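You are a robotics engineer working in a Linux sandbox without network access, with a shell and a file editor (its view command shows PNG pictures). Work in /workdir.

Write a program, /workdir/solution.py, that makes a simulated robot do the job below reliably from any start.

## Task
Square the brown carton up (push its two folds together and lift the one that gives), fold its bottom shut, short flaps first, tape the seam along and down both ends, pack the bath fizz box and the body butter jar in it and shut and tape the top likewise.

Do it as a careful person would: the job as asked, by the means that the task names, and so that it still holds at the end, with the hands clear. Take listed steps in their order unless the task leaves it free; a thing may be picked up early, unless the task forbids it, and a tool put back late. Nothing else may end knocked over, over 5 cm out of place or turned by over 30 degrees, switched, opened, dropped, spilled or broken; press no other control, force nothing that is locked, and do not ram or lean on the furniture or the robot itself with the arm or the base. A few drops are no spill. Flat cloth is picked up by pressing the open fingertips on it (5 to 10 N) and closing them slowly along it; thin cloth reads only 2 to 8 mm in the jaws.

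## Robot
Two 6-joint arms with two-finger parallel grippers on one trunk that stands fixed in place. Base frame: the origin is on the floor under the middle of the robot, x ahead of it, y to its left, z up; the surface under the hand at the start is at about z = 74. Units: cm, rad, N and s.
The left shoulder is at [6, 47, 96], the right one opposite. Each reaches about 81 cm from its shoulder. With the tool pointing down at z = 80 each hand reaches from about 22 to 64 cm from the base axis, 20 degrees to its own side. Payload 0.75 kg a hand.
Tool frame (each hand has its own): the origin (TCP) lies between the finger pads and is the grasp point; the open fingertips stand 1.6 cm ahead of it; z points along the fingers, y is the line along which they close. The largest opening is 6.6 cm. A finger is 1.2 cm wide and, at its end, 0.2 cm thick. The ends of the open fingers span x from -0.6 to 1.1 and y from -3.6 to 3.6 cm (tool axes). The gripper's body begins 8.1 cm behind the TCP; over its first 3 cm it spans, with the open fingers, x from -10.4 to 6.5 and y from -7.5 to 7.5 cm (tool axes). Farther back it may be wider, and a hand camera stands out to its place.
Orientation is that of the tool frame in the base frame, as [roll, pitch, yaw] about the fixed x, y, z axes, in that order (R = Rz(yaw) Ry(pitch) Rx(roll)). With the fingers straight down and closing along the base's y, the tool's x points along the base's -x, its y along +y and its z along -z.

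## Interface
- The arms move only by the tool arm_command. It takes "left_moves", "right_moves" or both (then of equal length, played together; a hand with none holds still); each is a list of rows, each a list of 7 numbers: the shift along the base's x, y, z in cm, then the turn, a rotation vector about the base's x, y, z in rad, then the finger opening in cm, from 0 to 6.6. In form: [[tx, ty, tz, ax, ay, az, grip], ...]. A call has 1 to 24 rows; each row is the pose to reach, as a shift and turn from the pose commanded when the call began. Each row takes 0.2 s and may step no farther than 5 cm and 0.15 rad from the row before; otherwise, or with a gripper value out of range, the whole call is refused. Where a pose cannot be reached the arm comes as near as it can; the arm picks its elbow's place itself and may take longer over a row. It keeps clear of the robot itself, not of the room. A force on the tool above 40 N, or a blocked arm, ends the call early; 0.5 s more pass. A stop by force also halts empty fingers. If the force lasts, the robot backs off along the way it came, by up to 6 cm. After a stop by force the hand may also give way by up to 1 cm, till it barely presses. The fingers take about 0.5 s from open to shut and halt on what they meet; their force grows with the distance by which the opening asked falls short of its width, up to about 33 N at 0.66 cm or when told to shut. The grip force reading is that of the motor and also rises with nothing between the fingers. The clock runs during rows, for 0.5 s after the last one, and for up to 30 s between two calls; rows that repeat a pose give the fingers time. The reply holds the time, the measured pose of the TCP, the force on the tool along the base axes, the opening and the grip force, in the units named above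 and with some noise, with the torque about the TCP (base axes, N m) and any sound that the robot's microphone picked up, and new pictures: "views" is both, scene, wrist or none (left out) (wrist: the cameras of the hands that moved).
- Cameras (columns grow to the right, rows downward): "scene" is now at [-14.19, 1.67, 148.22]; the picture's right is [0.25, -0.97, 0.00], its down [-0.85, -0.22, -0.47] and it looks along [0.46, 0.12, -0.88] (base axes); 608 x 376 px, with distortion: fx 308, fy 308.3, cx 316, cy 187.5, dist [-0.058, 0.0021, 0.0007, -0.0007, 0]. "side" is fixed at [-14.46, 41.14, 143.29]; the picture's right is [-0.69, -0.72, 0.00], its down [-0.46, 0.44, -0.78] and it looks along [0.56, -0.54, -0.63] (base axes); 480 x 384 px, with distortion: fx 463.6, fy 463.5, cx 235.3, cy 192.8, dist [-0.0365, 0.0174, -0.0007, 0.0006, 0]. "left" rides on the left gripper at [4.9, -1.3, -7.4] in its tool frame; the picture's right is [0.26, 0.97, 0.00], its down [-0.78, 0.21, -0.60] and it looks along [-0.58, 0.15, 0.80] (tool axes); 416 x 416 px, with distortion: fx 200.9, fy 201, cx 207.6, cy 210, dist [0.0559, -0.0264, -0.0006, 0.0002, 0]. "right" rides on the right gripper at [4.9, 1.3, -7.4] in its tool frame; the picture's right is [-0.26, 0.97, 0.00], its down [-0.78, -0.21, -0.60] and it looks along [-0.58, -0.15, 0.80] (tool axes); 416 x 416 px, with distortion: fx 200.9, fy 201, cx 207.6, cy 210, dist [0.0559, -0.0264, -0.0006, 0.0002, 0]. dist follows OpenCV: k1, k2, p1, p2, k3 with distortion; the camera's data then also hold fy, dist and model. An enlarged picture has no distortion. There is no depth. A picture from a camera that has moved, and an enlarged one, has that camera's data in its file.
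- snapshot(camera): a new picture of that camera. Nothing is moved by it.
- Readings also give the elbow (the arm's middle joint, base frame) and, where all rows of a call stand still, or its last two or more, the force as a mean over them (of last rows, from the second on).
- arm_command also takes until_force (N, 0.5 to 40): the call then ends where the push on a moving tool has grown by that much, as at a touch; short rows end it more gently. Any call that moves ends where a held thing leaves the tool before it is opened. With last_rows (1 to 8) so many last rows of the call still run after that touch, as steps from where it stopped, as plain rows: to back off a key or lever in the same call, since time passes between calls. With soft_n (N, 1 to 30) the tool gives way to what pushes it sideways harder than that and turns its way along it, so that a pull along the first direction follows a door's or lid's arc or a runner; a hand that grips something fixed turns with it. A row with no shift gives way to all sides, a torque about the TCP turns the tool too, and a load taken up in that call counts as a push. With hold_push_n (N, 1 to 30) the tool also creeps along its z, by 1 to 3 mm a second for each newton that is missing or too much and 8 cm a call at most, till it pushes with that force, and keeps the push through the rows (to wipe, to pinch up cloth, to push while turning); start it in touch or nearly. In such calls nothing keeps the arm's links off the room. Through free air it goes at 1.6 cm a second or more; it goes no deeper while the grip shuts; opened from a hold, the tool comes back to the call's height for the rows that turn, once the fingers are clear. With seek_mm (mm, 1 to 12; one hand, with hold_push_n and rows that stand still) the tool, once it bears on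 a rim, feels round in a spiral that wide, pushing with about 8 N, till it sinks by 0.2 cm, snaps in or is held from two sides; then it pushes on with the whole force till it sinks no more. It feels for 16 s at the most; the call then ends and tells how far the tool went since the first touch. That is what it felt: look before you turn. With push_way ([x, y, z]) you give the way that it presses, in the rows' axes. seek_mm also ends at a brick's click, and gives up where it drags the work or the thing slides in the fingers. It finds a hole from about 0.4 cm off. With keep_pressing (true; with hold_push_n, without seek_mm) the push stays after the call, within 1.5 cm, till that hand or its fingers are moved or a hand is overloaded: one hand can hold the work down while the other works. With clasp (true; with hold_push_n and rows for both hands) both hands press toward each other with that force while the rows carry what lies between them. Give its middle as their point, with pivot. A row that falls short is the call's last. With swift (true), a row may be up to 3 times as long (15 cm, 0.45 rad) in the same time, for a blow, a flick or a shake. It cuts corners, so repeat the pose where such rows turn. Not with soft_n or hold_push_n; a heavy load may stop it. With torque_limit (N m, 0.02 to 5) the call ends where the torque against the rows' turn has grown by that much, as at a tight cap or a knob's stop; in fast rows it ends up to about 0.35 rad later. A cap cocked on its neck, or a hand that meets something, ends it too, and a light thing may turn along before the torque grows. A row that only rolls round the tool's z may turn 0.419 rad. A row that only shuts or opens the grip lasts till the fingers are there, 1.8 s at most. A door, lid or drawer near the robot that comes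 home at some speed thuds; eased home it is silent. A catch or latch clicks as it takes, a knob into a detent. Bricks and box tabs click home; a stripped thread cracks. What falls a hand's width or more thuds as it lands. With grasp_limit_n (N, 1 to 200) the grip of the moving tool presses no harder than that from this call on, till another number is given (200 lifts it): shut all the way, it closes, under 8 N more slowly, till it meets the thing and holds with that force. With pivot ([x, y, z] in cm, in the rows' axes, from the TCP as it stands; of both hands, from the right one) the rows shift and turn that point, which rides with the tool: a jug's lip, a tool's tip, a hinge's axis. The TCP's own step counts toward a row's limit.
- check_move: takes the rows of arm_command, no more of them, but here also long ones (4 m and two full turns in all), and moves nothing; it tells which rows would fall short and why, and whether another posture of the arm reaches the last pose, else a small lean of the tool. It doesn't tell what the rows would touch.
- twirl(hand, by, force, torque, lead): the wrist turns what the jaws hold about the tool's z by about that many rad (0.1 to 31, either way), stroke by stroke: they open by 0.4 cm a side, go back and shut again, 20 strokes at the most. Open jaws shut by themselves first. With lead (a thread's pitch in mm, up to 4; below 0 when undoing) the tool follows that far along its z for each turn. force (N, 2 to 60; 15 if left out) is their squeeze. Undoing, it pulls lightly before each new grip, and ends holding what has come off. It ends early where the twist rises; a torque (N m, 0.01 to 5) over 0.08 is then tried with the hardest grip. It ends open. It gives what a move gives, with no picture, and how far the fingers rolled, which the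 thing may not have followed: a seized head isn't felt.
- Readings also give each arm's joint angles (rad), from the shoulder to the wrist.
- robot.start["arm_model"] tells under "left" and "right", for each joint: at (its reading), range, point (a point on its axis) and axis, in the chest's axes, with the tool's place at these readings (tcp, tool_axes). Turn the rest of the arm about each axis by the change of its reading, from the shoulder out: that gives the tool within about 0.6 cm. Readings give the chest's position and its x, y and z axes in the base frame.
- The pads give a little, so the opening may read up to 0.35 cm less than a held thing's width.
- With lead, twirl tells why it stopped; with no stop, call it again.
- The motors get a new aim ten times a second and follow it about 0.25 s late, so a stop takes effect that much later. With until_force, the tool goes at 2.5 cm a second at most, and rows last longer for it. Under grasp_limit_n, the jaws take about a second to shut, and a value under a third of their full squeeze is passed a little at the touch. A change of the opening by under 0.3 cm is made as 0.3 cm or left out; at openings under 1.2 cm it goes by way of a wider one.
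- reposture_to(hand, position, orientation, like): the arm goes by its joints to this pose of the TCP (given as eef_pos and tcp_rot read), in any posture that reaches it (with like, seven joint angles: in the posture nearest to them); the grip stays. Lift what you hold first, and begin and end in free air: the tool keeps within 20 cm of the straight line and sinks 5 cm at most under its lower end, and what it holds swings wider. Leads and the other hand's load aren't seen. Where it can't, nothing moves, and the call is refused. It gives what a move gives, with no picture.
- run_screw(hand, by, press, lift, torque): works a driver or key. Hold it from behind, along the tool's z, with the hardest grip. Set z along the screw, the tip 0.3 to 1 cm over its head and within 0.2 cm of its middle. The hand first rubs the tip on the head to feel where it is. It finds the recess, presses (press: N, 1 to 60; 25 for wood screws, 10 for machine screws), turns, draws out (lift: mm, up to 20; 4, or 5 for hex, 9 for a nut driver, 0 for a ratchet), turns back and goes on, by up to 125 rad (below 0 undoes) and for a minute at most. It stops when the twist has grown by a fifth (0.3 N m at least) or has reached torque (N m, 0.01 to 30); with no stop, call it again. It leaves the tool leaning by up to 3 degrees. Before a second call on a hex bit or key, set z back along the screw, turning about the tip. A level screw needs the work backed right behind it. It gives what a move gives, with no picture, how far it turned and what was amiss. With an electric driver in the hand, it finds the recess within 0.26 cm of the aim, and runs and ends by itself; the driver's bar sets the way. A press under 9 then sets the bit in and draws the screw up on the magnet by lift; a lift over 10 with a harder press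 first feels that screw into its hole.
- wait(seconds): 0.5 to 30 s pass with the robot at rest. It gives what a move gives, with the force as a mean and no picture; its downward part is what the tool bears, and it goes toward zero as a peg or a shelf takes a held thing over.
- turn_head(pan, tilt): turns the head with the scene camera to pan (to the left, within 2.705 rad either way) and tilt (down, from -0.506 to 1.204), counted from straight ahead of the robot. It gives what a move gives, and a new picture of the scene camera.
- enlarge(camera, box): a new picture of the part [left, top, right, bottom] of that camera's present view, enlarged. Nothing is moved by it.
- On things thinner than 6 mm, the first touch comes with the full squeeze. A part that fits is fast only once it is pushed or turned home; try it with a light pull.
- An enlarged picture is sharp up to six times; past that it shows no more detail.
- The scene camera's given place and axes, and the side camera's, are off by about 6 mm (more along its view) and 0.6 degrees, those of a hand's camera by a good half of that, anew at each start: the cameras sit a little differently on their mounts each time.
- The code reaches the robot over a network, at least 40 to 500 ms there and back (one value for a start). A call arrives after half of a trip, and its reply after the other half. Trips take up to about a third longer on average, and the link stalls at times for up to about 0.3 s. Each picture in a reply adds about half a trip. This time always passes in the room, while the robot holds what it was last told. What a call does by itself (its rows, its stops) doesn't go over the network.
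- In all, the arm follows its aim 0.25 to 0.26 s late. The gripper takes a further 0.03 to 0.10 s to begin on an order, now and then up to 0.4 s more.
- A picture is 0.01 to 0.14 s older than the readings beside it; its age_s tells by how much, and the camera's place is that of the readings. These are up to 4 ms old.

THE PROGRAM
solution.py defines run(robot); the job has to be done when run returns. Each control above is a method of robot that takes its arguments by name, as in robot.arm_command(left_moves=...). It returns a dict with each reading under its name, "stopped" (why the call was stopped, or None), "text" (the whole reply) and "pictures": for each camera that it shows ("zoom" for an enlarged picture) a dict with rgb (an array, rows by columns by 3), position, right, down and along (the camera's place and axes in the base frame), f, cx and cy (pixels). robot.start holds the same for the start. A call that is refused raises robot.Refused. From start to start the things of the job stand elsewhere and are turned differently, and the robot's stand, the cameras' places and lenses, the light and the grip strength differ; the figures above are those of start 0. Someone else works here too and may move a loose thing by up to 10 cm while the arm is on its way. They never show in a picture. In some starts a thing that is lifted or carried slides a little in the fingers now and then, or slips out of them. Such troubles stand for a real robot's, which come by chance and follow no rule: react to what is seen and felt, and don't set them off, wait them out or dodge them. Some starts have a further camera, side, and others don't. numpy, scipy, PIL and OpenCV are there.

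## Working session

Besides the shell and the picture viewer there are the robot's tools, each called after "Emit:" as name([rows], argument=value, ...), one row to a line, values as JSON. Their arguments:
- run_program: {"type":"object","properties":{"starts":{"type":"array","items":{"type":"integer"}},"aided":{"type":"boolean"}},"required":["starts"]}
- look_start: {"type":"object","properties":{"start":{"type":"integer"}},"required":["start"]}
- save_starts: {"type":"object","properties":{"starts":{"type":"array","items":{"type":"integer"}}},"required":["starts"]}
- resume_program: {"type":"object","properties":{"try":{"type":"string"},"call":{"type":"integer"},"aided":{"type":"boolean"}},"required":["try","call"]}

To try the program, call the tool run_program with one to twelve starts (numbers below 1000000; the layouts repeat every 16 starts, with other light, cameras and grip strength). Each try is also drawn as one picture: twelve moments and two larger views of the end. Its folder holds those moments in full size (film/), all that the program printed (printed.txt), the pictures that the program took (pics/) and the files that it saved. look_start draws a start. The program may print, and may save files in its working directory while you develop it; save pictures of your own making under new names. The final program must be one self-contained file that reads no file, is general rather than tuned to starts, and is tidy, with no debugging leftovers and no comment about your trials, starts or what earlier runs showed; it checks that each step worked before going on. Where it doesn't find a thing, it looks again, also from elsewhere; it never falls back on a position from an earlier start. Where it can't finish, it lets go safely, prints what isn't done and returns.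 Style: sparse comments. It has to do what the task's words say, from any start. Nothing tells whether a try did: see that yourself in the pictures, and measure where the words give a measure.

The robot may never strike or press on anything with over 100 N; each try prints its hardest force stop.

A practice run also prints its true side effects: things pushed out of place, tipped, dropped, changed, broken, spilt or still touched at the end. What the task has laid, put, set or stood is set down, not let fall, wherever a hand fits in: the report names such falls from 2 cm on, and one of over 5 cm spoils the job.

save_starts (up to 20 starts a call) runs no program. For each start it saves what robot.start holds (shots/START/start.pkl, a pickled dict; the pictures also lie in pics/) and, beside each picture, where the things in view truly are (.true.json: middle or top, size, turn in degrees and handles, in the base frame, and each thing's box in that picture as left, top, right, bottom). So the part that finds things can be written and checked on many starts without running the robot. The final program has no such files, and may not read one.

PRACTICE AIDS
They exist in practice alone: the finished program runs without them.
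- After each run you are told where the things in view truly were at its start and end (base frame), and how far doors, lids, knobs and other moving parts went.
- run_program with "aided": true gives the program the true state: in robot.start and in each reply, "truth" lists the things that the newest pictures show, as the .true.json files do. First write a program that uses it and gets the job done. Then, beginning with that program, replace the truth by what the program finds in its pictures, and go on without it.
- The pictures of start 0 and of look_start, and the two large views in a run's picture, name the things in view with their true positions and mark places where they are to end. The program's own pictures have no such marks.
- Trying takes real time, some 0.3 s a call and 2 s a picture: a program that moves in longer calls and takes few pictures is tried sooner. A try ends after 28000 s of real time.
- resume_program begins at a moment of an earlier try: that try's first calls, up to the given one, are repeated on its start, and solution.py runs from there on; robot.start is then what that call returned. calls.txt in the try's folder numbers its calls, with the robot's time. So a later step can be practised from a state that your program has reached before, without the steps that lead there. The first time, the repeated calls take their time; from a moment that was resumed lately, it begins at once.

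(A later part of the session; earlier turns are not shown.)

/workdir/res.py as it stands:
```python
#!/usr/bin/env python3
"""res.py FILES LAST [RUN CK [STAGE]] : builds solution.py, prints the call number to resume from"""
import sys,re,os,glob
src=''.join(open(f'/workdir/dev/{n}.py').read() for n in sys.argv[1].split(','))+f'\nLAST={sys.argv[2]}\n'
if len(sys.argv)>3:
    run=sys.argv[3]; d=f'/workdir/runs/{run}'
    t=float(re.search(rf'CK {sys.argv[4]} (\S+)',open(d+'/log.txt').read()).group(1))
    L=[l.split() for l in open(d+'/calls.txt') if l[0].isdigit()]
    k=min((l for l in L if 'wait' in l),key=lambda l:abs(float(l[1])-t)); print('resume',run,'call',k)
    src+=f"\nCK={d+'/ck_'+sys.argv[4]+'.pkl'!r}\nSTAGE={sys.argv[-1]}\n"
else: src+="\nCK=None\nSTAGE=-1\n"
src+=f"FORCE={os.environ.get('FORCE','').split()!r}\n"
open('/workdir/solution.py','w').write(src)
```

```bash
cd /workdir && ./res.py core,things,vision,job,hooks 99 && cat dev/hooks.py | head -180
```

```text
import json, pickle, os, sys, re, traceback
np.set_printoptions(precision=2, suppress=True, linewidth=160)
MOCK='mock' in os.getcwd()
def log(*a):
    with open('log.txt','a') as f: print(*a, file=f)
def truth(g): return {t['name']:t for t in g.read.get('truth') or []}
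def fmt(v,d=1): return ','.join(f'{x:.{d}f}' for x in v)
WALLS=('front','right','back','left')
def parts_model(c,R,th,fl):
    d=vec(np.cos(th),0,np.sin(th)); n=vec(-np.sin(th),0,np.cos(th)); out={}
    for w,mid,inw,h in(('front',-7.525*d,Z,4.3),('back',7.525*d,-Z,4.3),('right',10.5*X,n,3.9),('left',-10.5*X,-n,3.9)):
        m=mid-0.175*inw
        out['brown carton'+('' if w=='front' else f' {w} wall'),'centre']=m
        for e,s in(('top',1),('bottom',-1)):
            f=np.radians(fl.get((w,e),0)); p=m+s*h*Y
            out[f'brown carton {w} {e} flap','pivot']=p; out[f'brown carton {w} {e} flap','centre']=p+3.8*(s*Y*np.cos(f)+inw*np.sin(f))
    return {k:c+R@v for k,v in out.items()}
class CT: pass
def carton_truth(T):
    fl={(w,e):T[f'brown carton {w} {e} flap']['now'] for w in WALLS for e in('top','bottom') if f'brown carton {w} {e} flap' in T}
    ths=[T[f'brown carton {w} wall']['now'] if w!='back' else 180-T['brown carton back wall']['now'] for w in WALLS[1:] if f'brown carton {w} wall' in T]
    best=None
    for th in ([np.mean(ths)] if ths else range(0,136,1)):
        M=parts_model(np.zeros(3),np.eye(3),np.radians(th),fl); K=[k for k in M if k[0] in T and k[1] in T[k[0]]]
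        if len(K)<3: return None
        A=np.array([M[k] for k in K]); B=np.array([T[k[0]][k[1]] for k in K]); a,b=A.mean(0),B.mean(0)
        r,e=Rot.align_vectors(B-b,A-a)
        if best is None or e<best[0]: best=(e,th,r.as_matrix(),b-r.as_matrix()@a)
    t=CT(); t.err,t.th,t.R,t.c=best; t.fl=fl; return t
def true_carton(T):
    t=carton_truth(T)
    if t is None: return None
    top=t.R[:,1]; mid=vec(t.c[0],t.c[1],TABLE)
    if abs(top[2])<0.7: return Carton(mid,bearing(top),LYING,90-t.th)
    U=t.R[:,0]*np.sign(t.R[0,0]); V=np.cross(Z,U); e='top' if top[2]>0 else 'bottom'
    short=t.R@vec(np.cos(np.radians(t.th)),0,np.sin(np.radians(t.th))); s=np.sign(short@V)
    order=(('back','front') if s>0 else ('front','back'))+(('right','left') if t.R[0,0]>0 else ('left','right'))
    return Carton(mid,bearing(U),TOP_UP if top[2]>0 else BOTTOM_UP,wrap(bearing(short*s)-bearing(V)),tuple(t.fl.get((w,e),np.nan) for w in order))
def gun_truth(T,R0):
    from scipy.optimize import least_squares
    t=T.get('red tape gun')
    if not t: return None
    c,o=vec(*t['centre']),vec(*t['handles'][0])
    def res(w):
        R=expm(w)@R0; dy=(np.arctan2(R[1,0],R[0,0])-np.radians(t['yaw'])+np.pi)%(2*np.pi)-np.pi
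        return np.r_[(R@vec(9.34,1.70,0)-(c-o))/0.05, dy*np.hypot(*R[:2,0])/0.006, (np.arccos(np.clip(R[2,2],-1,1))-np.radians(t['tilt']))/0.006, w/0.2]
    R=expm(least_squares(res,np.zeros(3)).x)@R0
    return (o+c-R@vec(9.34,1.70,0))/2, R
JOB=[None]
def caller():
    f=sys._getframe(2); names=[]
    while f:
        if f.f_code.co_name not in('move','path','both','fly','go','shift','run','swing','<lambda>','park','logged','look','gauge','view','carry','place','rolls','on_wall','on_top','look_flat','look_for','look_for_gun','stance') and f.f_locals.get('self') is not None and not names:
            if isinstance(f.f_locals['self'],Job): return f'{f.f_code.co_name}:{f.f_lineno-__import__('inspect').unwrap(getattr(Job,f.f_code.co_name,f)).__code__.co_firstlineno if hasattr(Job,f.f_code.co_name) else 0}'
        f=f.f_back
    return '?'
def cstate(g,tag='',hands=HANDS):
    T=truth(g); t=carton_truth(T); out=f"{tag} t={g.read['clock']:.0f} "; job=JOB[0]; c=None
    if t:
        c=true_carton(T); out+=f"c={fmt(t.c)} y{c.yaw:.0f} th={t.th:.0f} "
        tilt=np.degrees(np.arcsin(np.clip(t.R[2,1],-1,1)))
        if c.roll==LYING: out+=f"e1z={t.R[2,0]:.2f} "
        else: out+='F['+' '.join('-' if np.isnan(f) else f'{f:.0f}' for f in c.flaps)+'] '
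        if 1.5<abs(tilt)<88.5: out+=f'pitch={tilt:.0f} '
    for h in hands:
        p=g.tip(h)
        if c and c.roll!=LYING: p=(p-c.at(0,0,0))@np.column_stack([c.U,c.V,Z])
        out+=f"| {h[0]} {fmt(p)} e={fmt(g.lag(h))} F={fmt(g.force(h),0)} "
        if g.arm[h].grip==0 and g.opening(h)>0.15: out+=f'o={g.opening(h):.1f}/{g.read[h+"_gripper_force"]:.0f} '
    if job and g.arm['right'].load and g.opening('right')>1 and g.arm['right'].grip==0:
        m=gun_truth(T,g.rot('right')@job.held[1])
        if m and c:
            F=np.column_stack([c.U,c.V,Z]); est=g.pos('right')+g.rot('right')@(job.held[0]+job.held[1]@ROLLER); r=m[0]+m[1]@ROLLER
            out+=f"| roller {fmt((r-c.at(0,0,0))@F)} d={fmt((r-est)@F)} lean={np.degrees(np.arctan2(m[1][:,0]@c.U,-m[1][2,0])):.0f} T={vec(*g.read['right_ft_torque'])@c.V:.2f} f={fmt(g.force('right')@F,0)} "
    if 'pack' in tag:
        for n in('bath fizz box','body butter jar'):
            if n in T and c: out+=f"| {n[-3:]} {fmt((vec(*T[n]['centre'])-c.at(0,0,0))@np.column_stack([c.U,c.V,Z]))} t{T[n]['tilt']} "
    log(out+(' STOP '+g.read['stopped'][11:90] if g.read['stopped'] else '')+''.join(' SHORT '+str(v)[:110] for k,v in g.read.items() if 'out of reach' in k)+''.join(f' {k}={v}' for k,v in g.read.items() if k=='heard'))
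    with open('truth.jsonl','a') as fo: fo.write(json.dumps({'tag':tag,'t':g.read['clock'],'truth':g.read.get('truth'),'aim':{h:[g.arm[h].p.tolist(),g.arm[h].R.tolist()] for h in HANDS},'sent':{h:[v.tolist() for v in g.arm[h].sent] for h in HANDS},'r':{k:v for k,v in g.read.items() if k not in('pictures','truth','arm_model','text')}})+'\n')
_move=Rig.move
def logged(self,paths,*a,**k):
    ok=_move(self,paths,*a,**k); cstate(self,caller(),tuple(paths)); return ok
Rig.move=logged
_within=Arm.within
def within(self,p,R,grip):
    r=_within(self,p,R,grip); d=np.linalg.norm(r[0]-p)
    if d>0.1: log(f'CLAMP {caller()} {d:.1f} {fmt(p,0)}')
    return r
Arm.within=within
def plain(o):
    if isinstance(o,dict) and set(o)<={'box','jar'}: return {k:plain(v) for k,v in o.items()}
    if isinstance(o,(Carton,Flat,Good)): return ('@'+type(o).__name__,dict(o.__dict__))
    return o
def unplain(o):
    if isinstance(o,dict) and set(o)<={'box','jar'}: return {k:unplain(v) for k,v in o.items()}
    if isinstance(o,tuple) and len(o)==2 and isinstance(o[0],str) and o[0][:1]=='@': return globals()[o[0][1:]](**o[1])
    return o
def record(g,kind,cam,**more):
    n=len([f for f in os.listdir('.') if f.startswith('look_')])
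    cv2.imwrite(f'img_{n:03d}.png',cam['rgb'][...,::-1],[cv2.IMWRITE_PNG_COMPRESSION,1])
    pickle.dump({'kind':kind,'tag':caller(),'cam':{k:v for k,v in cam.items() if k!='rgb'},'truth':truth(g),'read':{k:v for k,v in g.read.items() if k not in('pictures','truth','arm_model','text')},**{k:plain(v) for k,v in more.items()}},open(f'look_{n:03d}.pkl','wb'))
def save_ck(job,name):
    g=job.rig; g.take(g.robot.wait(seconds=0.5))
    pickle.dump({'arm':{h:dict(g.arm[h].__dict__) for h in HANDS},'cams':g.cams,'read':g.read,'job':{k:plain(v) for k,v in job.__dict__.items() if k not in('rig','eyes')},'eyes':{k:plain(v) for k,v in job.eyes.__dict__.items() if k not in('rig','last')}},open(f'ck_{name}.pkl','wb'))
    log(f"CK {name} {g.read['clock']}")
def load_ck(robot,path):
    d=pickle.load(open(path,'rb')); g=Rig.__new__(Rig); g.robot=robot; g.read=robot.start if 'left_eef_pos' in robot.start and not MOCK else d['read']; g.cams=d['cams']; g.arm={}; g.heard=''
    for h in HANDS:
        g.arm[h]=Arm.__new__(Arm); g.arm[h].__dict__.update(d['arm'][h])
        if isinstance(g.arm[h].load,np.ndarray): g.arm[h].load=None
        if MOCK: robot.q[h]=g.arm[h].q; robot.cmd[h]=g.arm[h].sent
    job=Job.__new__(Job); job.rig=g; job.eyes=Eyes(g); job.__dict__.update({k:unplain(v) for k,v in d['job'].items()}); job.eyes.__dict__.update({k:unplain(v) for k,v in d['eyes'].items()})
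    return job
def watch(name,err):
    f=getattr(Eyes,name)
    def g(self,*a,**k):
        self.rig.note=(name,a); r=f(self,*a,**k)
        try: e=err(self.rig,truth(self.rig),r,*a) if r is not None and truth(self.rig) else ''
        except Exception as x: e='?'
        log(f'SEE {name} {caller()} {"NONE" if r is None else r if isinstance(r,(bool,np.bool_)) else fmt(np.r_[r.mid[:2],r.yaw,r.skew,r.flaps],0) if isinstance(r,Carton) else ""} err {e} m={fmt(LASTM[0],2)}'); return r
    setattr(Eyes,name,g)
LASTM=[()]
if not MOCK:
    _match=Picture.match
    def match(self,m): LASTM[0]=_match(self,m); return LASTM[0]
    Picture.match=match
    _shot=Eyes.shot
    def shot(self,reply,name):
        cam=_shot(self,reply,name); n=getattr(self.rig,'note',('?',())); record(self.rig,n[0],cam,name=name,args=[plain(a) for a in n[1]],head={k:v for k,v in (self.head or {}).items() if k!='rgb'},error=self.error,table=self.table); return cam
    Eyes.shot=shot
    def e_carton(g,T,r,*a):
        t=true_carton(T); return fmt(np.r_[(r.mid-t.mid)[:2],r.yaw-t.yaw,abs(r.skew)-abs(t.skew)])+' F'+fmt(np.subtract(r.flaps,t.flaps),0)+('' if t.roll==r.roll else ' WRONG ROLL')
    def e_flat(g,T,r,*a): t=carton_truth(T); return fmt(np.r_[(r.mid-t.c)[:2],wrap(r.yaw-bearing(t.R[:,0]))])
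    def e_gun(g,T,r,*a): o,R=gun_truth(T,r[1]); return fmt(np.r_[r[0]-o,wrap(bearing(r[1][:,0])-bearing(R[:,0]))])
    def e_held(g,T,r,p,Q):
        o,R=gun_truth(T,Q@r[1]); V=unit(-R[:,2]*(1,1,0)); return fmt((p+Q@(r[0]+r[1]@ROLLER)-o-R@ROLLER)@np.column_stack([np.cross(V,Z),V,Z]))+' grip '+fmt(-r[1].T@r[0]-HELD_AT)+' rot '+fmt(np.degrees(logm(TIPPED.T@r[1])),0)
    def e_good(g,T,r,n,*a): t=T[{'box':'bath fizz box','jar':'body butter jar'}[n]]; return fmt(np.r_[r.top[:2]-t['centre'][:2],r.top[2]-t['foot_top_z'][1]])
    for n,e in(('carton',e_carton),('stance',e_carton),('flat',e_flat),('gun',e_gun),('held_gun',e_held),('good',e_good),('close_up',e_good),('gun_stays',lambda *a:''),('taped',lambda *a:''),('packed',e_good)): watch(n,e)
_retreat=Job.retreat
def retreat(self,*hands):
    e=sys.exc_info()[1]
    if e: log('RETRY',traceback.format_exc()[-500:]); print(f"retry t={self.rig.read['clock']:.0f}",traceback.extract_tb(e.__traceback__)[1].name,str(e)[:70])
    _retreat(self,*hands)
Job.retreat=retreat
def sabotage(name):
    f=getattr(Job,name)
    def g(self,*a):
        r=f(self,*a); key=f'{name}{self.carton.roll}'
        if key in FORCE: FORCE.remove(key); raise Trouble('forced')
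        return r
    g.__wrapped__=f; setattr(Job,name,g)
def run(robot):
    for n in {k.rstrip('0123456789') for k in FORCE}: sabotage(n)
    job=load_ck(robot,CK) if CK else Job(robot); JOB[0]=job
    for i,(_,step,hands) in enumerate(job.steps()):
        if i<=STAGE or i>LAST: continue
        log(f'== {i} {step.__name__}')
        try: job.persist(step,hands)
        except Exception as e:
            log('FAILED',traceback.format_exc()[-900:]); print('FAILED in',i,step.__name__,repr(e)[:150])
            if MOCK: raise
            return
        save_ck(job,str(i))
    print('done')
if MOCK:
    _drag=Job.drag
    def drag(self,flat,goal,angle):
        _drag(self,flat,goal,angle); self.eyes.moved=(goal,flat.yaw+angle)
    Job.drag=drag
    Job.squeeze=lambda self,hands,across,first,last,pinch:(self.both(hands((first+last)/2)),(first+last)/2)[1]
    _lift=Job.lift_fold; Job.lift_fold=lambda self,*a:(_lift(self,*a),self.both({h:tip_at(a[0].mid+SIDE[h]*17.2*Y+(0.3 if h=="left" else 7)*Z,inward(h,0,20),0) for h in HANDS}),True)[2]
```

```bash
cd /workdir && ./res.py core,things,vision,job,hooks 99 && tail -5 solution.py && df -h /workdir | tail -1
```

```text
LAST=99

CK=None
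STAGE=-1
FORCE=[]
/dev/vda        252G  6.4G   75G   8% /
```

Emit:
run_program(starts=[36,38,40,42,43,45,46,47], aided=true)

```text
start 36: the program ran to its end; ended at 284 s after 183 calls; force stops 0; side effects: none; picture: runs/081_start36/film.png
truly, at the start (base frame, cm): brown carton middle [31.4, -13.0, 74.2], turned -90.0 degrees; bath fizz box middle [39.8, 18.5, 77.4], turned -87.0 degrees; brown carton inside top [27.7, -13.0, 81.8], turned -90.0 degrees; body butter jar middle [30.7, 18.5, 77.6], turned -90.0 degrees; order board middle [35.0, 18.5, 74.4], turned -90.0 degrees; brown carton left wall middle [31.4, -10.0, 74.8], turned to 2.0 degrees (shut 90.0, open 0.0); brown carton back wall middle [31.4, -28.0, 75.1], turned to 178.0 degrees (shut 90.0, open 0.0); brown carton left bottom flap middle [23.7, -10.0, 74.8], turned to 0.0 degrees (shut 90.0, open 0.0); brown carton left top flap middle [39.2, -10.0, 74.8], turned to 0.0 degrees (shut 90.0, open 0.0); brown carton front bottom flap middle [23.3, -13.0, 74.2], turned to 0.0 degrees (shut 90.0, open 0.0); brown carton front top flap middle [39.6, -13.0, 74.2], turned to 0.0 degrees (shut 90.0, open 0.0); brown carton back bottom flap middle [23.3, -28.0, 75.1], turned to 0.0 degrees (shut 90.0, open 0.0); brown carton back top flap middle [39.6, -28.0, 75.1], turned to 0.0 degrees (shut 90.0, open 0.0); red tape gun middle [36.0, -48.0, 76.9], turned 10.0 degrees
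truly, at the end (base frame, cm): brown carton middle [36.5, 5.0, 85.9], turned 160.0 degrees; bath fizz box middle [39.8, 18.5, 77.4], turned -87.0 degrees; brown carton inside top [33.8, -2.2, 89.6], turned 160.0 degrees; body butter jar middle [30.7, 18.5, 77.6], turned -90.0 degrees; brown carton front bottom flap middle [37.4, 7.6, 92.8], turned to -46.7 degrees (shut 90.0, open 0.0); brown carton back bottom flap middle [31.2, -10.2, 94.0], turned to -11.6 degrees (shut 90.0, open 0.0); brown carton right bottom flap middle [27.3, 0.3, 91.3], turned to 67.0 degrees (shut 90.0, open 0.0); brown carton right wall middle [23.9, 1.5, 85.9], turned to 91.1 degrees (shut 90.0, open 0.0); brown carton back wall middle [31.4, -9.5, 85.9], turned to 88.9 degrees (shut 90.0, open 0.0); brown carton left bottom flap middle [41.3, -5.0, 92.4], turned to 48.3 degrees (shut 90.0, open 0.0); order board middle [35.0, 18.5, 74.4], turned -90.0 degrees; brown carton front top flap middle [36.5, 5.0, 77.8], turned to 1.1 degrees (shut 90.0, open 0.0); brown carton right top flap middle [24.0, 1.5, 78.2], turned to 0.2 degrees (shut 90.0, open 0.0); brown carton left wall middle [44.0, -5.9, 85.9], turned to 91.1 degrees (shut 90.0, open 0.0); brown carton back top flap middle [31.5, -9.4, 77.8], turned to 1.0 degrees (shut 90.0, open 0.0); red tape gun middle [36.5, -49.9, 76.9], turned 4.0 degrees
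truly, parts that move: brown carton left wall turns from 90 (shut) to 0 (open) degrees: 2 at the start, 2 to 135 on the way, 91.1 at the end; brown carton back wall turns from 90 (shut) to 0 (open) degrees: 178 at the start, 45 to 178 on the way, 88.9 at the end; brown carton left bottom flap turns from 90 (shut) to 0 (open) degrees: 0 at the start, 0 to 84 on the way, 48.3 at the end; brown carton left top flap turns from 90 (shut) to 0 (open) degrees: 0 at the start, 0 to 0 on the way, 0 at the end; brown carton front bottom flap turns from 90 (shut) to 0 (open) degrees: 0 at the start, -93.7 to 0 on the way, -46.7 at the end; brown carton front top flap turns from 90 (shut) to 0 (open) degrees: 0 at the start, 0 to 7.9 on the way, 1.1 at the end; brown carton back bottom flap turns from 90 (shut) to 0 (open) degrees: 0 at the start, -99.1 to 6.8 on the way, -11.6 at the end; brown carton back top flap turns from 90 (shut) to 0 (open) degrees: 0 at the start, -0.3 to 1.1 on the way, 1 at the end
retry t=248 fold_three_flaps stopped in row 19 (right hand): the held thing left the tool; the comm
retry t=261 fold_three_flaps the left hand cannot reach [ 36.  -0. 104.]
retry t=274 fold_three_flaps the left hand cannot reach [ 36.   0. 104.]
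FAILED in 3 fold_three_flaps Trouble('the left hand cannot reach [ 36.   0. 104.]')

start 38: the program ran to its end; ended at 851 s after 532 calls; force stops 0; side effects: none; picture: runs/081_start38/film.png
truly, at the start (base frame, cm): brown carton middle [36.5, -12.6, 74.2], turned -96.0 degrees; bath fizz box middle [35.8, 11.2, 77.4], turned -168.0 degrees; brown carton inside top [32.8, -12.2, 81.8], turned -96.0 degrees; body butter jar middle [34.3, 20.2, 77.6], turned -171.0 degrees; order board middle [35.0, 15.9, 74.4], turned -171.0 degrees; brown carton left bottom flap middle [29.1, -8.8, 74.8], turned to 0.0 degrees (shut 90.0, open 0.0); brown carton front bottom flap middle [28.4, -11.7, 74.2], turned to 0.0 degrees (shut 90.0, open 0.0); brown carton left wall middle [36.8, -9.6, 74.8], turned to 2.0 degrees (shut 90.0, open 0.0); brown carton back bottom flap middle [26.7, -26.6, 75.1], turned to 0.0 degrees (shut 90.0, open 0.0); brown carton left top flap middle [44.5, -10.5, 74.8], turned to 0.0 degrees (shut 90.0, open 0.0); brown carton back wall middle [34.8, -27.5, 75.1], turned to 178.0 degrees (shut 90.0, open 0.0); brown carton front top flap middle [44.6, -13.5, 74.2], turned to 0.0 degrees (shut 90.0, open 0.0); brown carton back top flap middle [42.9, -28.4, 75.1], turned to 0.0 degrees (shut 90.0, open 0.0)
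truly, at the end (base frame, cm): brown carton middle [37.5, 3.4, 78.5], turned -12.0 degrees; bath fizz box middle [33.5, -5.9, 77.2], turned 160.0 degrees; brown carton inside top [35.9, -4.1, 74.8], turned -12.0 degrees; body butter jar middle [43.6, -5.1, 77.4], turned 162.0 degrees; brown carton front top flap middle [36.7, -0.3, 82.8], turned to 90.3 degrees (shut 90.0, open 0.0); red tape gun middle [40.4, -58.3, 76.9], turned 11.0 degrees; brown carton left top flap middle [29.3, -2.6, 82.4], turned to 90.0 degrees (shut 90.0, open 0.0); order board middle [35.0, 15.9, 74.4], turned -171.0 degrees; brown carton left wall middle [25.5, -1.8, 78.5], turned to 89.4 degrees (shut 90.0, open 0.0); brown carton back top flap middle [35.2, -7.9, 82.8], turned to 90.2 degrees (shut 90.0, open 0.0); brown carton right top flap middle [42.7, -5.6, 82.4], turned to 90.0 degrees (shut 90.0, open 0.0); brown carton front bottom flap middle [36.7, -0.3, 74.2], turned to 90.0 degrees (shut 90.0, open 0.0); brown carton left bottom flap middle [29.3, -2.6, 74.5], turned to 89.7 degrees (shut 90.0, open 0.0); brown carton right wall middle [46.4, -6.3, 78.5], turned to 89.4 degrees (shut 90.0, open 0.0); brown carton back wall middle [34.4, -11.6, 78.5], turned to 90.6 degrees (shut 90.0, open 0.0); brown carton back bottom flap middle [35.2, -7.9, 74.2], turned to 90.0 degrees (shut 90.0, open 0.0)
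truly, parts that move: brown carton left bottom flap turns from 90 (shut) to 0 (open) degrees: 0 at the start, 0 to 100.4 on the way, 89.7 at the end; brown carton front bottom flap turns from 90 (shut) to 0 (open) degrees: 0 at the start, -103.1 to 90.3 on the way, 90 at the end; brown carton left wall turns from 90 (shut) to 0 (open) degrees: 2 at the start, 2 to 135 on the way, 89.4 at the end; brown carton back bottom flap turns from 90 (shut) to 0 (open) degrees: 0 at the start, -97.5 to 90.6 on the way, 90 at the end; brown carton left top flap turns from 90 (shut) to 0 (open) degrees: 0 at the start, -1.5 to 109.6 on the way, 90 at the end; brown carton back wall turns from 90 (shut) to 0 (open) degrees: 178 at the start, 45 to 178 on the way, 90.6 at the end; brown carton front top flap turns from 90 (shut) to 0 (open) degrees: 0 at the start, -102.9 to 90.3 on the way, 90.3 at the end; brown carton back top flap turns from 90 (shut) to 0 (open) degrees: 0 at the start, -98.1 to 90.6 on the way, 90.2 at the end
retry t=351 tape the strip of tape is not whole
done

start 40: the program ran to its end; ended at 1128 s after 577 calls; force stops 0; side effects: none; picture: runs/081_start40/film.png
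truly, at the start (base frame, cm): brown carton middle [37.6, -7.6, 74.2], turned 17.0 degrees; bath fizz box middle [44.8, 20.8, 77.4], turned -92.0 degrees; brown carton inside top [38.6, -11.2, 81.8], turned 17.0 degrees; body butter jar middle [35.8, 21.7, 77.6], turned -95.0 degrees; order board middle [40.0, 21.3, 74.4], turned -95.0 degrees; brown carton back top flap middle [49.6, 4.5, 75.1], turned to 0.0 degrees (shut 90.0, open 0.0); brown carton front top flap middle [35.2, 0.1, 74.2], turned to 0.0 degrees (shut 90.0, open 0.0); brown carton left top flap middle [32.5, -1.1, 74.8], turned to 0.0 degrees (shut 90.0, open 0.0); brown carton back wall middle [51.9, -3.3, 75.1], turned to 178.0 degrees (shut 90.0, open 0.0); brown carton left wall middle [34.7, -8.5, 74.8], turned to 2.0 degrees (shut 90.0, open 0.0); brown carton left bottom flap middle [36.9, -15.9, 74.8], turned to 0.0 degrees (shut 90.0, open 0.0); brown carton front bottom flap middle [39.9, -15.4, 74.2], turned to 0.0 degrees (shut 90.0, open 0.0); brown carton back bottom flap middle [54.3, -11.1, 75.1], turned to 0.0 degrees (shut 90.0, open 0.0)
truly, at the end (base frame, cm): brown carton middle [36.6, 8.0, 78.5], turned 2.0 degrees; bath fizz box middle [33.9, -2.0, 77.2], turned -6.0 degrees; brown carton inside top [36.9, 0.4, 74.8], turned 2.0 degrees; body butter jar middle [42.6, 4.2, 77.6], turned -87.0 degrees; brown carton front top flap middle [36.6, 10.0, 86.1], turned to -31.4 degrees (shut 90.0, open 0.0); brown carton left top flap middle [29.6, 0.0, 84.1], turned to 63.2 degrees (shut 90.0, open 0.0); brown carton back top flap middle [37.2, -8.2, 86.5], turned to -13.0 degrees (shut 90.0, open 0.0); brown carton right top flap middle [47.2, 0.8, 86.2], turned to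 5.7 degrees (shut 90.0, open 0.0); order board middle [40.0, 21.3, 74.4], turned -95.0 degrees; brown carton left wall middle [26.2, -0.1, 78.5], turned to 90.1 degrees (shut 90.0, open 0.0); brown carton front bottom flap middle [36.8, 4.2, 74.2], turned to 90.0 degrees (shut 90.0, open 0.0); brown carton back wall middle [37.2, -7.3, 78.5], turned to 89.9 degrees (shut 90.0, open 0.0); brown carton left bottom flap middle [30.0, 0.1, 74.5], turned to 89.7 degrees (shut 90.0, open 0.0); red tape gun middle [41.5, -48.1, 76.9], turned 9.0 degrees; brown carton right wall middle [47.6, 0.8, 78.5], turned to 90.1 degrees (shut 90.0, open 0.0); brown carton right bottom flap middle [43.8, 0.6, 74.5], turned to 89.7 degrees (shut 90.0, open 0.0)
truly, parts that move: brown carton back top flap turns from 90 (shut) to 0 (open) degrees: 0 at the start, -98.2 to 10.4 on the way, -13 at the end; brown carton front top flap turns from 90 (shut) to 0 (open) degrees: 0 at the start, -106.5 to 8 on the way, -31.4 at the end; brown carton left top flap turns from 90 (shut) to 0 (open) degrees: 0 at the start, 0 to 108 on the way, 63.2 at the end; brown carton back wall turns from 90 (shut) to 0 (open) degrees: 178 at the start, 45 to 178 on the way, 89.9 at the end; brown carton left wall turns from 90 (shut) to 0 (open) degrees: 2 at the start, 2 to 135 on the way, 90.1 at the end; brown carton left bottom flap turns from 90 (shut) to 0 (open) degrees: 0 at the start, 0 to 107.4 on the way, 89.7 at the end; brown carton front bottom flap turns from 90 (shut) to 0 (open) degrees: 0 at the start, -105.8 to 90.2 on the way, 90 at the end; brown carton back bottom flap turns from 90 (shut) to 0 (open) degrees: 0 at the start, -96 to 91 on the way, 90 at the end
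retry t=251 stand_up the carton does not stand square in its place
retry t=851 fold_three_flaps the right flap is not down
retry t=982 fold_three_flaps the right flap is not down
retry t=1107 fold_three_flaps the right flap jams
FAILED in 10 fold_three_flaps Trouble('the right hand cannot reach [ 34. -12.  75.]')

start 42: the program ran to its end; ended at 212 s after 145 calls; force stops 0; side effects: none; picture: runs/081_start42/film.png
truly, at the start (base frame, cm): brown carton middle [39.7, -0.7, 74.2], turned -105.0 degrees; bath fizz box middle [43.1, 32.3, 77.4], turned 78.0 degrees; brown carton inside top [36.1, 0.2, 81.8], turned -105.0 degrees; body butter jar middle [51.8, 29.9, 77.6], turned 75.0 degrees; brown carton front bottom flap middle [31.8, 1.4, 74.2], turned to 0.0 degrees (shut 90.0, open 0.0); brown carton left bottom flap middle [33.0, 4.2, 74.8], turned to 0.0 degrees (shut 90.0, open 0.0); brown carton back bottom flap middle [28.0, -13.1, 75.1], turned to 0.0 degrees (shut 90.0, open 0.0); brown carton left wall middle [40.4, 2.2, 74.8], turned to 2.0 degrees (shut 90.0, open 0.0); brown carton back wall middle [35.9, -15.2, 75.1], turned to 178.0 degrees (shut 90.0, open 0.0); brown carton right bottom flap middle [27.6, -16.1, 74.4], turned to -0.0 degrees (shut 90.0, open 0.0); brown carton right wall middle [35.1, -18.1, 74.4], turned to 2.0 degrees (shut 90.0, open 0.0); brown carton left top flap middle [47.9, 0.3, 74.8], turned to 0.0 degrees (shut 90.0, open 0.0); brown carton front top flap middle [47.6, -2.8, 74.2], turned to 0.0 degrees (shut 90.0, open 0.0); brown carton back top flap middle [43.8, -17.3, 75.1], turned to 0.0 degrees (shut 90.0, open 0.0); brown carton right top flap middle [42.6, -20.1, 74.4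], turned to -0.0 degrees (shut 90.0, open 0.0); order board middle [47.7, 31.0, 74.4], turned 75.0 degrees
truly, at the end (base frame, cm): brown carton middle [35.6, 0.0, 84.8], turned -90.0 degrees; bath fizz box middle [43.1, 32.3, 77.4], turned 78.0 degrees; brown carton inside top [31.7, -7.5, 84.9], turned -90.0 degrees; body butter jar middle [51.8, 29.9, 77.6], turned 75.0 degrees; brown carton left bottom flap middle [27.6, -7.4, 95.5], turned to 0.1 degrees (shut 90.0, open 0.0); brown carton left wall middle [35.4, -7.6, 95.5], turned to 89.8 degrees (shut 90.0, open 0.0); brown carton back bottom flap middle [27.0, -15.1, 84.9], turned to 0.0 degrees (shut 90.0, open 0.0); brown carton back wall middle [35.1, -15.3, 84.9], turned to 90.2 degrees (shut 90.0, open 0.0); brown carton left top flap middle [43.1, -7.9, 95.5], turned to 0.1 degrees (shut 90.0, open 0.0); brown carton back top flap middle [43.3, -15.6, 84.9], turned to 0.0 degrees (shut 90.0, open 0.0); brown carton front bottom flap middle [27.5, 0.3, 84.8], turned to 0.0 degrees (shut 90.0, open 0.0); brown carton front top flap middle [43.8, -0.2, 84.9], turned to 0.0 degrees (shut 90.0, open 0.0); red tape gun middle [46.0, -43.0, 76.9], turned 10.0 degrees; brown carton right bottom flap middle [27.6, -7.4, 74.2], turned to 0.0 degrees (shut 90.0, open 0.0); order board middle [47.7, 31.0, 74.4], turned 75.0 degrees; brown carton right wall middle [35.4, -7.7, 74.2], turned to 89.8 degrees (shut 90.0, open 0.0)
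truly, parts that move: brown carton front bottom flap turns from 90 (shut) to 0 (open) degrees: 0 at the start, 0 to 0 on the way, 0 at the end; brown carton left bottom flap turns from 90 (shut) to 0 (open) degrees: 0 at the start, 0 to 0.1 on the way, 0.1 at the end; brown carton back bottom flap turns from 90 (shut) to 0 (open) degrees: 0 at the start, 0 to 0 on the way, 0 at the end; brown carton left wall turns from 90 (shut) to 0 (open) degrees: 2 at the start, 2 to 135 on the way, 89.8 at the end; brown carton back wall turns from 90 (shut) to 0 (open) degrees: 178 at the start, 45 to 178 on the way, 90.2 at the end; brown carton right bottom flap turns from 90 (shut) to 0 (open) degrees: -0 at the start, -0 to -0 on the way, 0 at the end; brown carton right wall turns from 90 (shut) to 0 (open) degrees: 2 at the start, 2 to 135 on the way, 89.8 at the end; brown carton left top flap turns from 90 (shut) to 0 (open) degrees: 0 at the start, 0 to 0.1 on the way, 0.1 at the end
retry t=37 square_up the right hand cannot reach [48. 52. 87.]
retry t=154 stand_up the left hand cannot reach [ 39. -82. 103.]
retry t=173 stand_up the left hand cannot reach [ 37. -60. 102.]
retry t=192 stand_up the left hand cannot reach [ 38. -60. 102.]
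FAILED in 2 stand_up Trouble('the right hand cannot reach [ 40. -18. 102.]')

start 43: the program ran to its end; ended at 942 s after 570 calls; force stops 1, the hardest at 40 N; side effects: none; picture: runs/081_start43/film.png
truly, at the start (base frame, cm): brown carton middle [40.9, -8.8, 74.2], turned -82.0 degrees; bath fizz box middle [44.4, 21.3, 77.4], turned -87.0 degrees; brown carton inside top [37.2, -9.3, 81.8], turned -82.0 degrees; body butter jar middle [35.3, 21.3, 77.6], turned -90.0 degrees; order board middle [39.6, 21.3, 74.4], turned -90.0 degrees; brown carton left bottom flap middle [32.8, -6.8, 74.8], turned to 0.0 degrees (shut 90.0, open 0.0); brown carton front bottom flap middle [32.8, -9.9, 74.2], turned to 0.0 degrees (shut 90.0, open 0.0); brown carton left wall middle [40.5, -5.8, 74.8], turned to 2.0 degrees (shut 90.0, open 0.0); brown carton back bottom flap middle [34.8, -24.7, 75.1], turned to 0.0 degrees (shut 90.0, open 0.0); brown carton back wall middle [42.9, -23.6, 75.1], turned to 178.0 degrees (shut 90.0, open 0.0); brown carton left top flap middle [48.1, -4.7, 74.8], turned to 0.0 degrees (shut 90.0, open 0.0); brown carton front top flap middle [48.9, -7.7, 74.2], turned to 0.0 degrees (shut 90.0, open 0.0); brown carton right bottom flap middle [35.6, -27.7, 74.4], turned to -0.0 degrees (shut 90.0, open 0.0); brown carton right wall middle [43.3, -26.6, 74.4], turned to 2.0 degrees (shut 90.0, open 0.0); brown carton back top flap middle [51.0, -22.5, 75.1], turned to 0.0 degrees (shut 90.0, open 0.0); brown carton right top flap middle [51.0, -25.6, 74.4], turned to -0.0 degrees (shut 90.0, open 0.0)
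truly, at the end (base frame, cm): bath fizz box middle [33.6, -5.2, 77.2], turned -16.0 degrees; brown carton inside top [37.2, -3.7, 74.8], turned -14.0 degrees; body butter jar middle [44.8, -3.9, 77.4], turned -123.0 degrees; red tape gun middle [41.1, -48.4, 76.9], turned 8.0 degrees; brown carton front top flap middle [38.2, 0.1, 82.8], turned to 90.3 degrees (shut 90.0, open 0.0); brown carton left top flap middle [30.4, -2.1, 82.4], turned to 90.0 degrees (shut 90.0, open 0.0); order board middle [39.6, 21.3, 74.4], turned -90.0 degrees; brown carton left wall middle [26.7, -1.1, 78.5], turned to 91.1 degrees (shut 90.0, open 0.0); brown carton back top flap middle [36.0, -7.3, 82.8], turned to 90.2 degrees (shut 90.0, open 0.0); brown carton right top flap middle [43.8, -5.2, 82.4], turned to 90.0 degrees (shut 90.0, open 0.0); brown carton left bottom flap middle [30.4, -2.1, 74.5], turned to 89.7 degrees (shut 90.0, open 0.0); brown carton front bottom flap middle [38.2, 0.1, 74.2], turned to 90.0 degrees (shut 90.0, open 0.0); brown carton back wall middle [35.1, -11.0, 78.5], turned to 88.9 degrees (shut 90.0, open 0.0); brown carton right wall middle [47.5, -6.2, 78.5], turned to 91.1 degrees (shut 90.0, open 0.0); brown carton back bottom flap middle [36.0, -7.3, 74.2], turned to 90.0 degrees (shut 90.0, open 0.0); brown carton right bottom flap middle [43.8, -5.2, 74.5], turned to 89.7 degrees (shut 90.0, open 0.0)
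truly, parts that move: brown carton left bottom flap turns from 90 (shut) to 0 (open) degrees: 0 at the start, 0 to 102.3 on the way, 89.7 at the end; brown carton front bottom flap turns from 90 (shut) to 0 (open) degrees: 0 at the start, -100 to 90.3 on the way, 90 at the end; brown carton left wall turns from 90 (shut) to 0 (open) degrees: 2 at the start, 2 to 135 on the way, 91.1 at the end; brown carton back bottom flap turns from 90 (shut) to 0 (open) degrees: 0 at the start, -96.1 to 90.8 on the way, 90 at the end; brown carton back wall turns from 90 (shut) to 0 (open) degrees: 178 at the start, 45 to 178 on the way, 88.9 at the end; brown carton left top flap turns from 90 (shut) to 0 (open) degrees: 0 at the start, 0 to 106.7 on the way, 90 at the end; brown carton front top flap turns from 90 (shut) to 0 (open) degrees: 0 at the start, -98.3 to 90.3 on the way, 90.3 at the end; brown carton right bottom flap turns from 90 (shut) to 0 (open) degrees: -0 at the start, -0 to 104.7 on the way, 89.7 at the end
retry t=238 stand_up stopped in row 9 (right hand): the force on the tool passed its limit 
done

start 45: the program ran to its end; ended at 1003 s after 610 calls; force stops 0; side effects: none; picture: runs/081_start45/film.png
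truly, at the start (base frame, cm): brown carton middle [32.7, -9.8, 74.2], turned -60.0 degrees; bath fizz box middle [43.3, 35.2, 77.4], turned -11.0 degrees; brown carton inside top [29.5, -11.7, 81.8], turned -60.0 degrees; body butter jar middle [41.1, 26.4, 77.6], turned -14.0 degrees; brown carton left wall middle [31.1, -7.2, 74.8], turned to 2.0 degrees (shut 90.0, open 0.0); brown carton left bottom flap middle [24.5, -11.1, 74.8], turned to 0.0 degrees (shut 90.0, open 0.0); brown carton front bottom flap middle [25.6, -13.9, 74.2], turned to 0.0 degrees (shut 90.0, open 0.0); brown carton back wall middle [40.2, -22.8, 75.1], turned to 178.0 degrees (shut 90.0, open 0.0); brown carton back bottom flap middle [33.2, -26.9, 75.1], turned to 0.0 degrees (shut 90.0, open 0.0); brown carton left top flap middle [37.8, -3.3, 74.8], turned to 0.0 degrees (shut 90.0, open 0.0); brown carton front top flap middle [39.7, -5.7, 74.2], turned to 0.0 degrees (shut 90.0, open 0.0); brown carton back top flap middle [47.3, -18.7, 75.1], turned to 0.0 degrees (shut 90.0, open 0.0); order board middle [42.1, 30.5, 74.4], turned -14.0 degrees; red tape gun middle [41.3, -44.6, 76.9], turned 10.0 degrees
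truly, at the end (base frame, cm): brown carton middle [21.5, -6.5, 84.8], turned -38.0 degrees; bath fizz box middle [43.3, 35.2, 77.4], turned -11.0 degrees; brown carton inside top [25.2, -14.2, 85.2], turned -38.0 degrees; body butter jar middle [41.1, 26.4, 77.6], turned -14.0 degrees; brown carton left wall middle [27.1, -11.0, 95.5], turned to 87.4 degrees (shut 90.0, open 0.0); brown carton left bottom flap middle [24.7, -14.1, 91.7], turned to 89.8 degrees (shut 90.0, open 0.0); brown carton back bottom flap middle [27.8, -17.1, 84.7], turned to 90.0 degrees (shut 90.0, open 0.0); brown carton back wall middle [33.5, -16.1, 84.9], turned to 92.6 degrees (shut 90.0, open 0.0); brown carton left top flap middle [31.9, -5.0, 95.5], turned to 0.3 degrees (shut 90.0, open 0.0); brown carton front bottom flap middle [21.8, -12.3, 85.0], turned to 90.1 degrees (shut 90.0, open 0.0); brown carton front top flap middle [26.9, -0.5, 84.9], turned to 6.5 degrees (shut 90.0, open 0.0); brown carton back top flap middle [38.5, -9.7, 84.9], turned to 1.3 degrees (shut 90.0, open 0.0); order board middle [42.1, 30.5, 74.4], turned -14.0 degrees; red tape gun middle [42.1, -45.0, 76.9], turned 7.0 degrees; brown carton right top flap middle [32.7, -5.5, 74.2], turned to 1.1 degrees (shut 90.0, open 0.0)
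truly, parts that move: brown carton left wall turns from 90 (shut) to 0 (open) degrees: 2 at the start, 2 to 135 on the way, 87.4 at the end; brown carton left bottom flap turns from 90 (shut) to 0 (open) degrees: 0 at the start, 0 to 98.7 on the way, 89.8 at the end; brown carton front bottom flap turns from 90 (shut) to 0 (open) degrees: 0 at the start, -97.9 to 90.3 on the way, 90.1 at the end; brown carton back wall turns from 90 (shut) to 0 (open) degrees: 178 at the start, 45 to 178 on the way, 92.6 at the end; brown carton back bottom flap turns from 90 (shut) to 0 (open) degrees: 0 at the start, -94.9 to 90.3 on the way, 90 at the end; brown carton left top flap turns from 90 (shut) to 0 (open) degrees: 0 at the start, 0 to 0.3 on the way, 0.3 at the end; brown carton front top flap turns from 90 (shut) to 0 (open) degrees: 0 at the start, 0 to 21.9 on the way, 6.5 at the end; brown carton back top flap turns from 90 (shut) to 0 (open) degrees: 0 at the start, -3.7 to 5.8 on the way, 1.3 at the end
retry t=269 fold_three_flaps the right flap jams
retry t=560 tape the strip of tape is not whole
retry t=682 tape the strip of tape is not whole
retry t=885 turn_over the carton does not stand top up
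retry t=926 turn_over the carton is not between the hands
retry t=979 turn_over the carton is not between the hands
FAILED in 7 turn_over Trouble('the right hand cannot reach [ 44. -16.  99.]')

start 46: the program ran to its end; ended at 786 s after 485 calls; force stops 1, the hardest at 42 N; side effects: order carton back is still touched; order carton back top is still touched; order carton left top is still touched; order carton front top is still touched; picture: runs/081_start46/film.png
truly, at the start (base frame, cm): brown carton middle [34.1, -15.3, 74.2], turned -90.0 degrees; bath fizz box middle [39.2, 14.0, 77.4], turned 94.0 degrees; brown carton inside top [30.4, -15.3, 81.8], turned -90.0 degrees; body butter jar middle [48.3, 14.2, 77.6], turned 91.0 degrees; brown carton back top flap middle [42.2, -30.3, 75.1], turned to 0.0 degrees (shut 90.0, open 0.0); brown carton back wall middle [34.1, -30.3, 75.1], turned to 178.0 degrees (shut 90.0, open 0.0); brown carton front top flap middle [42.2, -15.3, 74.2], turned to 0.0 degrees (shut 90.0, open 0.0); brown carton left top flap middle [41.8, -12.3, 74.8], turned to 0.0 degrees (shut 90.0, open 0.0); brown carton left wall middle [34.1, -12.3, 74.8], turned to 2.0 degrees (shut 90.0, open 0.0); brown carton back bottom flap middle [25.9, -30.3, 75.1], turned to 0.0 degrees (shut 90.0, open 0.0); brown carton front bottom flap middle [25.9, -15.3, 74.2], turned to 0.0 degrees (shut 90.0, open 0.0); brown carton left bottom flap middle [26.3, -12.3, 74.8], turned to 0.0 degrees (shut 90.0, open 0.0); order board middle [44.0, 14.1, 74.4], turned 91.0 degrees; red tape gun middle [41.0, -58.0, 76.9], turned 10.0 degrees
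truly, at the end (base frame, cm): brown carton middle [37.2, 9.5, 78.5], turned 4.0 degrees; bath fizz box middle [35.0, -0.4, 77.2], turned -179.0 degrees; brown carton inside top [37.7, 1.8, 74.8], turned 4.0 degrees; body butter jar middle [45.5, 3.6, 77.4], turned 71.0 degrees; brown carton back top flap middle [38.9, -7.0, 86.4], turned to -18.8 degrees (shut 90.0, open 0.0); brown carton right top flap middle [48.2, 2.6, 86.2], turned to 6.1 degrees (shut 90.0, open 0.0); brown carton left top flap middle [31.1, 1.6, 82.5], turned to 88.4 degrees (shut 90.0, open 0.0); brown carton back wall middle [38.8, -5.8, 78.5], turned to 92.6 degrees (shut 90.0, open 0.0); brown carton right wall middle [48.7, 2.6, 78.5], turned to 87.4 degrees (shut 90.0, open 0.0); brown carton back bottom flap middle [38.6, -2.0, 74.2], turned to 90.0 degrees (shut 90.0, open 0.0); brown carton right bottom flap middle [44.9, 2.2, 74.5], turned to 89.7 degrees (shut 90.0, open 0.0); brown carton front bottom flap middle [37.4, 5.7, 74.2], turned to 90.0 degrees (shut 90.0, open 0.0); brown carton front top flap middle [37.0, 11.5, 86.1], turned to -31.5 degrees (shut 90.0, open 0.0); brown carton left bottom flap middle [31.1, 1.6, 74.5], turned to 89.7 degrees (shut 90.0, open 0.0); brown carton left wall middle [27.3, 1.1, 78.5], turned to 87.4 degrees (shut 90.0, open 0.0); order board middle [43.5, 18.1, 74.4], turned 90.0 degrees
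truly, parts that move: brown carton back top flap turns from 90 (shut) to 0 (open) degrees: 0 at the start, -93.9 to 8.5 on the way, -18.8 at the end; brown carton back wall turns from 90 (shut) to 0 (open) degrees: 178 at the start, 45 to 178 on the way, 92.6 at the end; brown carton front top flap turns from 90 (shut) to 0 (open) degrees: 0 at the start, -98.7 to 6.3 on the way, -31.5 at the end; brown carton left top flap turns from 90 (shut) to 0 (open) degrees: 0 at the start, -0.2 to 109.3 on the way, 88.4 at the end; brown carton left wall turns from 90 (shut) to 0 (open) degrees: 2 at the start, 2 to 135 on the way, 87.4 at the end; brown carton back bottom flap turns from 90 (shut) to 0 (open) degrees: 0 at the start, -97.1 to 90.3 on the way, 90 at the end; brown carton front bottom flap turns from 90 (shut) to 0 (open) degrees: 0 at the start, -96.4 to 90.3 on the way, 90 at the end; brown carton left bottom flap turns from 90 (shut) to 0 (open) degrees: 0 at the start, 0 to 100.6 on the way, 89.7 at the end
retry t=613 fold_three_flaps stopped in row 3 (right hand): the held thing left the tool; the comma
retry t=643 fold_three_flaps stopped in row 2 (left hand): the force on the tool passed its limit a
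retry t=702 fold_three_flaps the carton does not slide into place
FAILED in 10 fold_three_flaps Trouble('the right flap is not down')

start 47: the program ran to its end; ended at 1016 s after 595 calls; force stops 0; side effects: none; picture: runs/081_start47/film.png
truly, at the start (base frame, cm): bath fizz box middle [46.4, 24.6, 77.4], turned -119.0 degrees; brown carton inside top [37.7, -13.0, 81.8], turned -90.0 degrees; body butter jar middle [38.6, 29.4, 77.6], turned -122.0 degrees; brown carton left bottom flap middle [33.7, -10.0, 74.8], turned to 0.0 degrees (shut 90.0, open 0.0); brown carton front bottom flap middle [33.3, -13.0, 74.2], turned to 0.0 degrees (shut 90.0, open 0.0); brown carton left wall middle [41.4, -10.0, 74.8], turned to 2.0 degrees (shut 90.0, open 0.0); brown carton back bottom flap middle [33.3, -28.0, 75.1], turned to 0.0 degrees (shut 90.0, open 0.0); brown carton left top flap middle [49.2, -10.0, 74.8], turned to 0.0 degrees (shut 90.0, open 0.0); brown carton front top flap middle [49.6, -13.0, 74.2], turned to 0.0 degrees (shut 90.0, open 0.0); brown carton back wall middle [41.4, -28.0, 75.1], turned to 178.0 degrees (shut 90.0, open 0.0); brown carton right bottom flap middle [33.7, -31.0, 74.4], turned to -0.0 degrees (shut 90.0, open 0.0); brown carton right wall middle [41.4, -31.0, 74.4], turned to 2.0 degrees (shut 90.0, open 0.0); brown carton back top flap middle [49.6, -28.0, 75.1], turned to 0.0 degrees (shut 90.0, open 0.0); brown carton right top flap middle [49.2, -31.0, 74.4], turned to -0.0 degrees (shut 90.0, open 0.0); order board middle [42.3, 27.1, 74.4], turned -122.0 degrees
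truly, at the end (base frame, cm): bath fizz box middle [31.6, -6.2, 77.2], turned -15.0 degrees; brown carton inside top [36.1, -4.6, 74.8], turned -15.0 degrees; body butter jar middle [43.1, -5.1, 77.4], turned -173.0 degrees; brown carton front top flap middle [37.1, -0.9, 82.8], turned to 90.3 degrees (shut 90.0, open 0.0); brown carton left top flap middle [29.6, -2.8, 82.4], turned to 90.0 degrees (shut 90.0, open 0.0); red tape gun middle [46.3, -47.9, 76.9], turned 12.0 degrees; brown carton left wall middle [25.9, -1.9, 78.5], turned to 89.2 degrees (shut 90.0, open 0.0); order board middle [42.3, 27.1, 74.4], turned -122.0 degrees; brown carton back top flap middle [35.3, -8.4, 82.8], turned to 90.2 degrees (shut 90.0, open 0.0); brown carton right top flap middle [42.8, -6.5, 82.4], turned to 90.0 degrees (shut 90.0, open 0.0); brown carton left bottom flap middle [29.6, -2.8, 74.5], turned to 89.7 degrees (shut 90.0, open 0.0); brown carton front bottom flap middle [37.1, -0.9, 74.2], turned to 90.0 degrees (shut 90.0, open 0.0); brown carton back wall middle [34.3, -12.1, 78.5], turned to 90.8 degrees (shut 90.0, open 0.0); brown carton right wall middle [46.5, -7.4, 78.5], turned to 89.2 degrees (shut 90.0, open 0.0); brown carton back bottom flap middle [35.3, -8.4, 74.2], turned to 90.0 degrees (shut 90.0, open 0.0)
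truly, parts that move: brown carton left bottom flap turns from 90 (shut) to 0 (open) degrees: 0 at the start, 0 to 103.1 on the way, 89.7 at the end; brown carton front bottom flap turns from 90 (shut) to 0 (open) degrees: 0 at the start, -95 to 90.3 on the way, 90 at the end; brown carton left wall turns from 90 (shut) to 0 (open) degrees: 2 at the start, 2 to 135 on the way, 89.2 at the end; brown carton back bottom flap turns from 90 (shut) to 0 (open) degrees: 0 at the start, -94.8 to 90.9 on the way, 90 at the end; brown carton left top flap turns from 90 (shut) to 0 (open) degrees: 0 at the start, -0.7 to 108.9 on the way, 90 at the end; brown carton front top flap turns from 90 (shut) to 0 (open) degrees: 0 at the start, -96.4 to 90.3 on the way, 90.3 at the end; brown carton back wall turns from 90 (shut) to 0 (open) degrees: 178 at the start, 45 to 178 on the way, 90.8 at the end; brown carton right bottom flap turns from 90 (shut) to 0 (open) degrees: -0 at the start, -0 to 105.5 on the way, 89.7 at the end
retry t=614 fold_three_flaps stopped in row 6 (right hand): the held thing left the tool; the comma
retry t=721 fold_three_flaps the right flap is not down
retry t=755 fold_three_flaps the right hand cannot reach [44. -1. 97.]
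done
```

```bash
cd /workdir && cat st.sh && grep -n "^==\|RETRY\|FAILED" runs/081_start36/log.txt | head; ./st.sh runs/081_start36 3 4 45 200
```

```text
#!/bin/bash
# st.sh RUN FROM TO [N] [WIDTH] : condensed log of the stages
awk "/^== $2 /,/^== $3 /" runs/$1/log.txt | grep -vE '^  |Traceback|^$|^RETRY|^retreat|^CK' | sed -E 's/e1z=\S+ //; s/ t=[0-9]+//; s/-0\.0([, ])/0\1/g; s/([ ,=-])0\./\1./g; s/^([a-z]{4})[a-z_]*:/\1:/; s/the force on the tool passed its limit//; s/<run_path>.//; s/ m=.*//; s/,(85.9|78.5) / /; s/ th=(89|90|91)//' | head -${4:-60} | cut -c1-${5:-150}
1:== 0 survey
9:== 1 square_up
70:== 2 stand_up
109:== 3 fold_three_flaps
142:RETRY ^^^^^^^^^^^
160:RETRY free)
179:RETRY free)
198:FAILED n.py", line 880, in bothawk: fatal: cannot open file `runs/runs/081_start36/log.txt' for reading: No such file or directory
```

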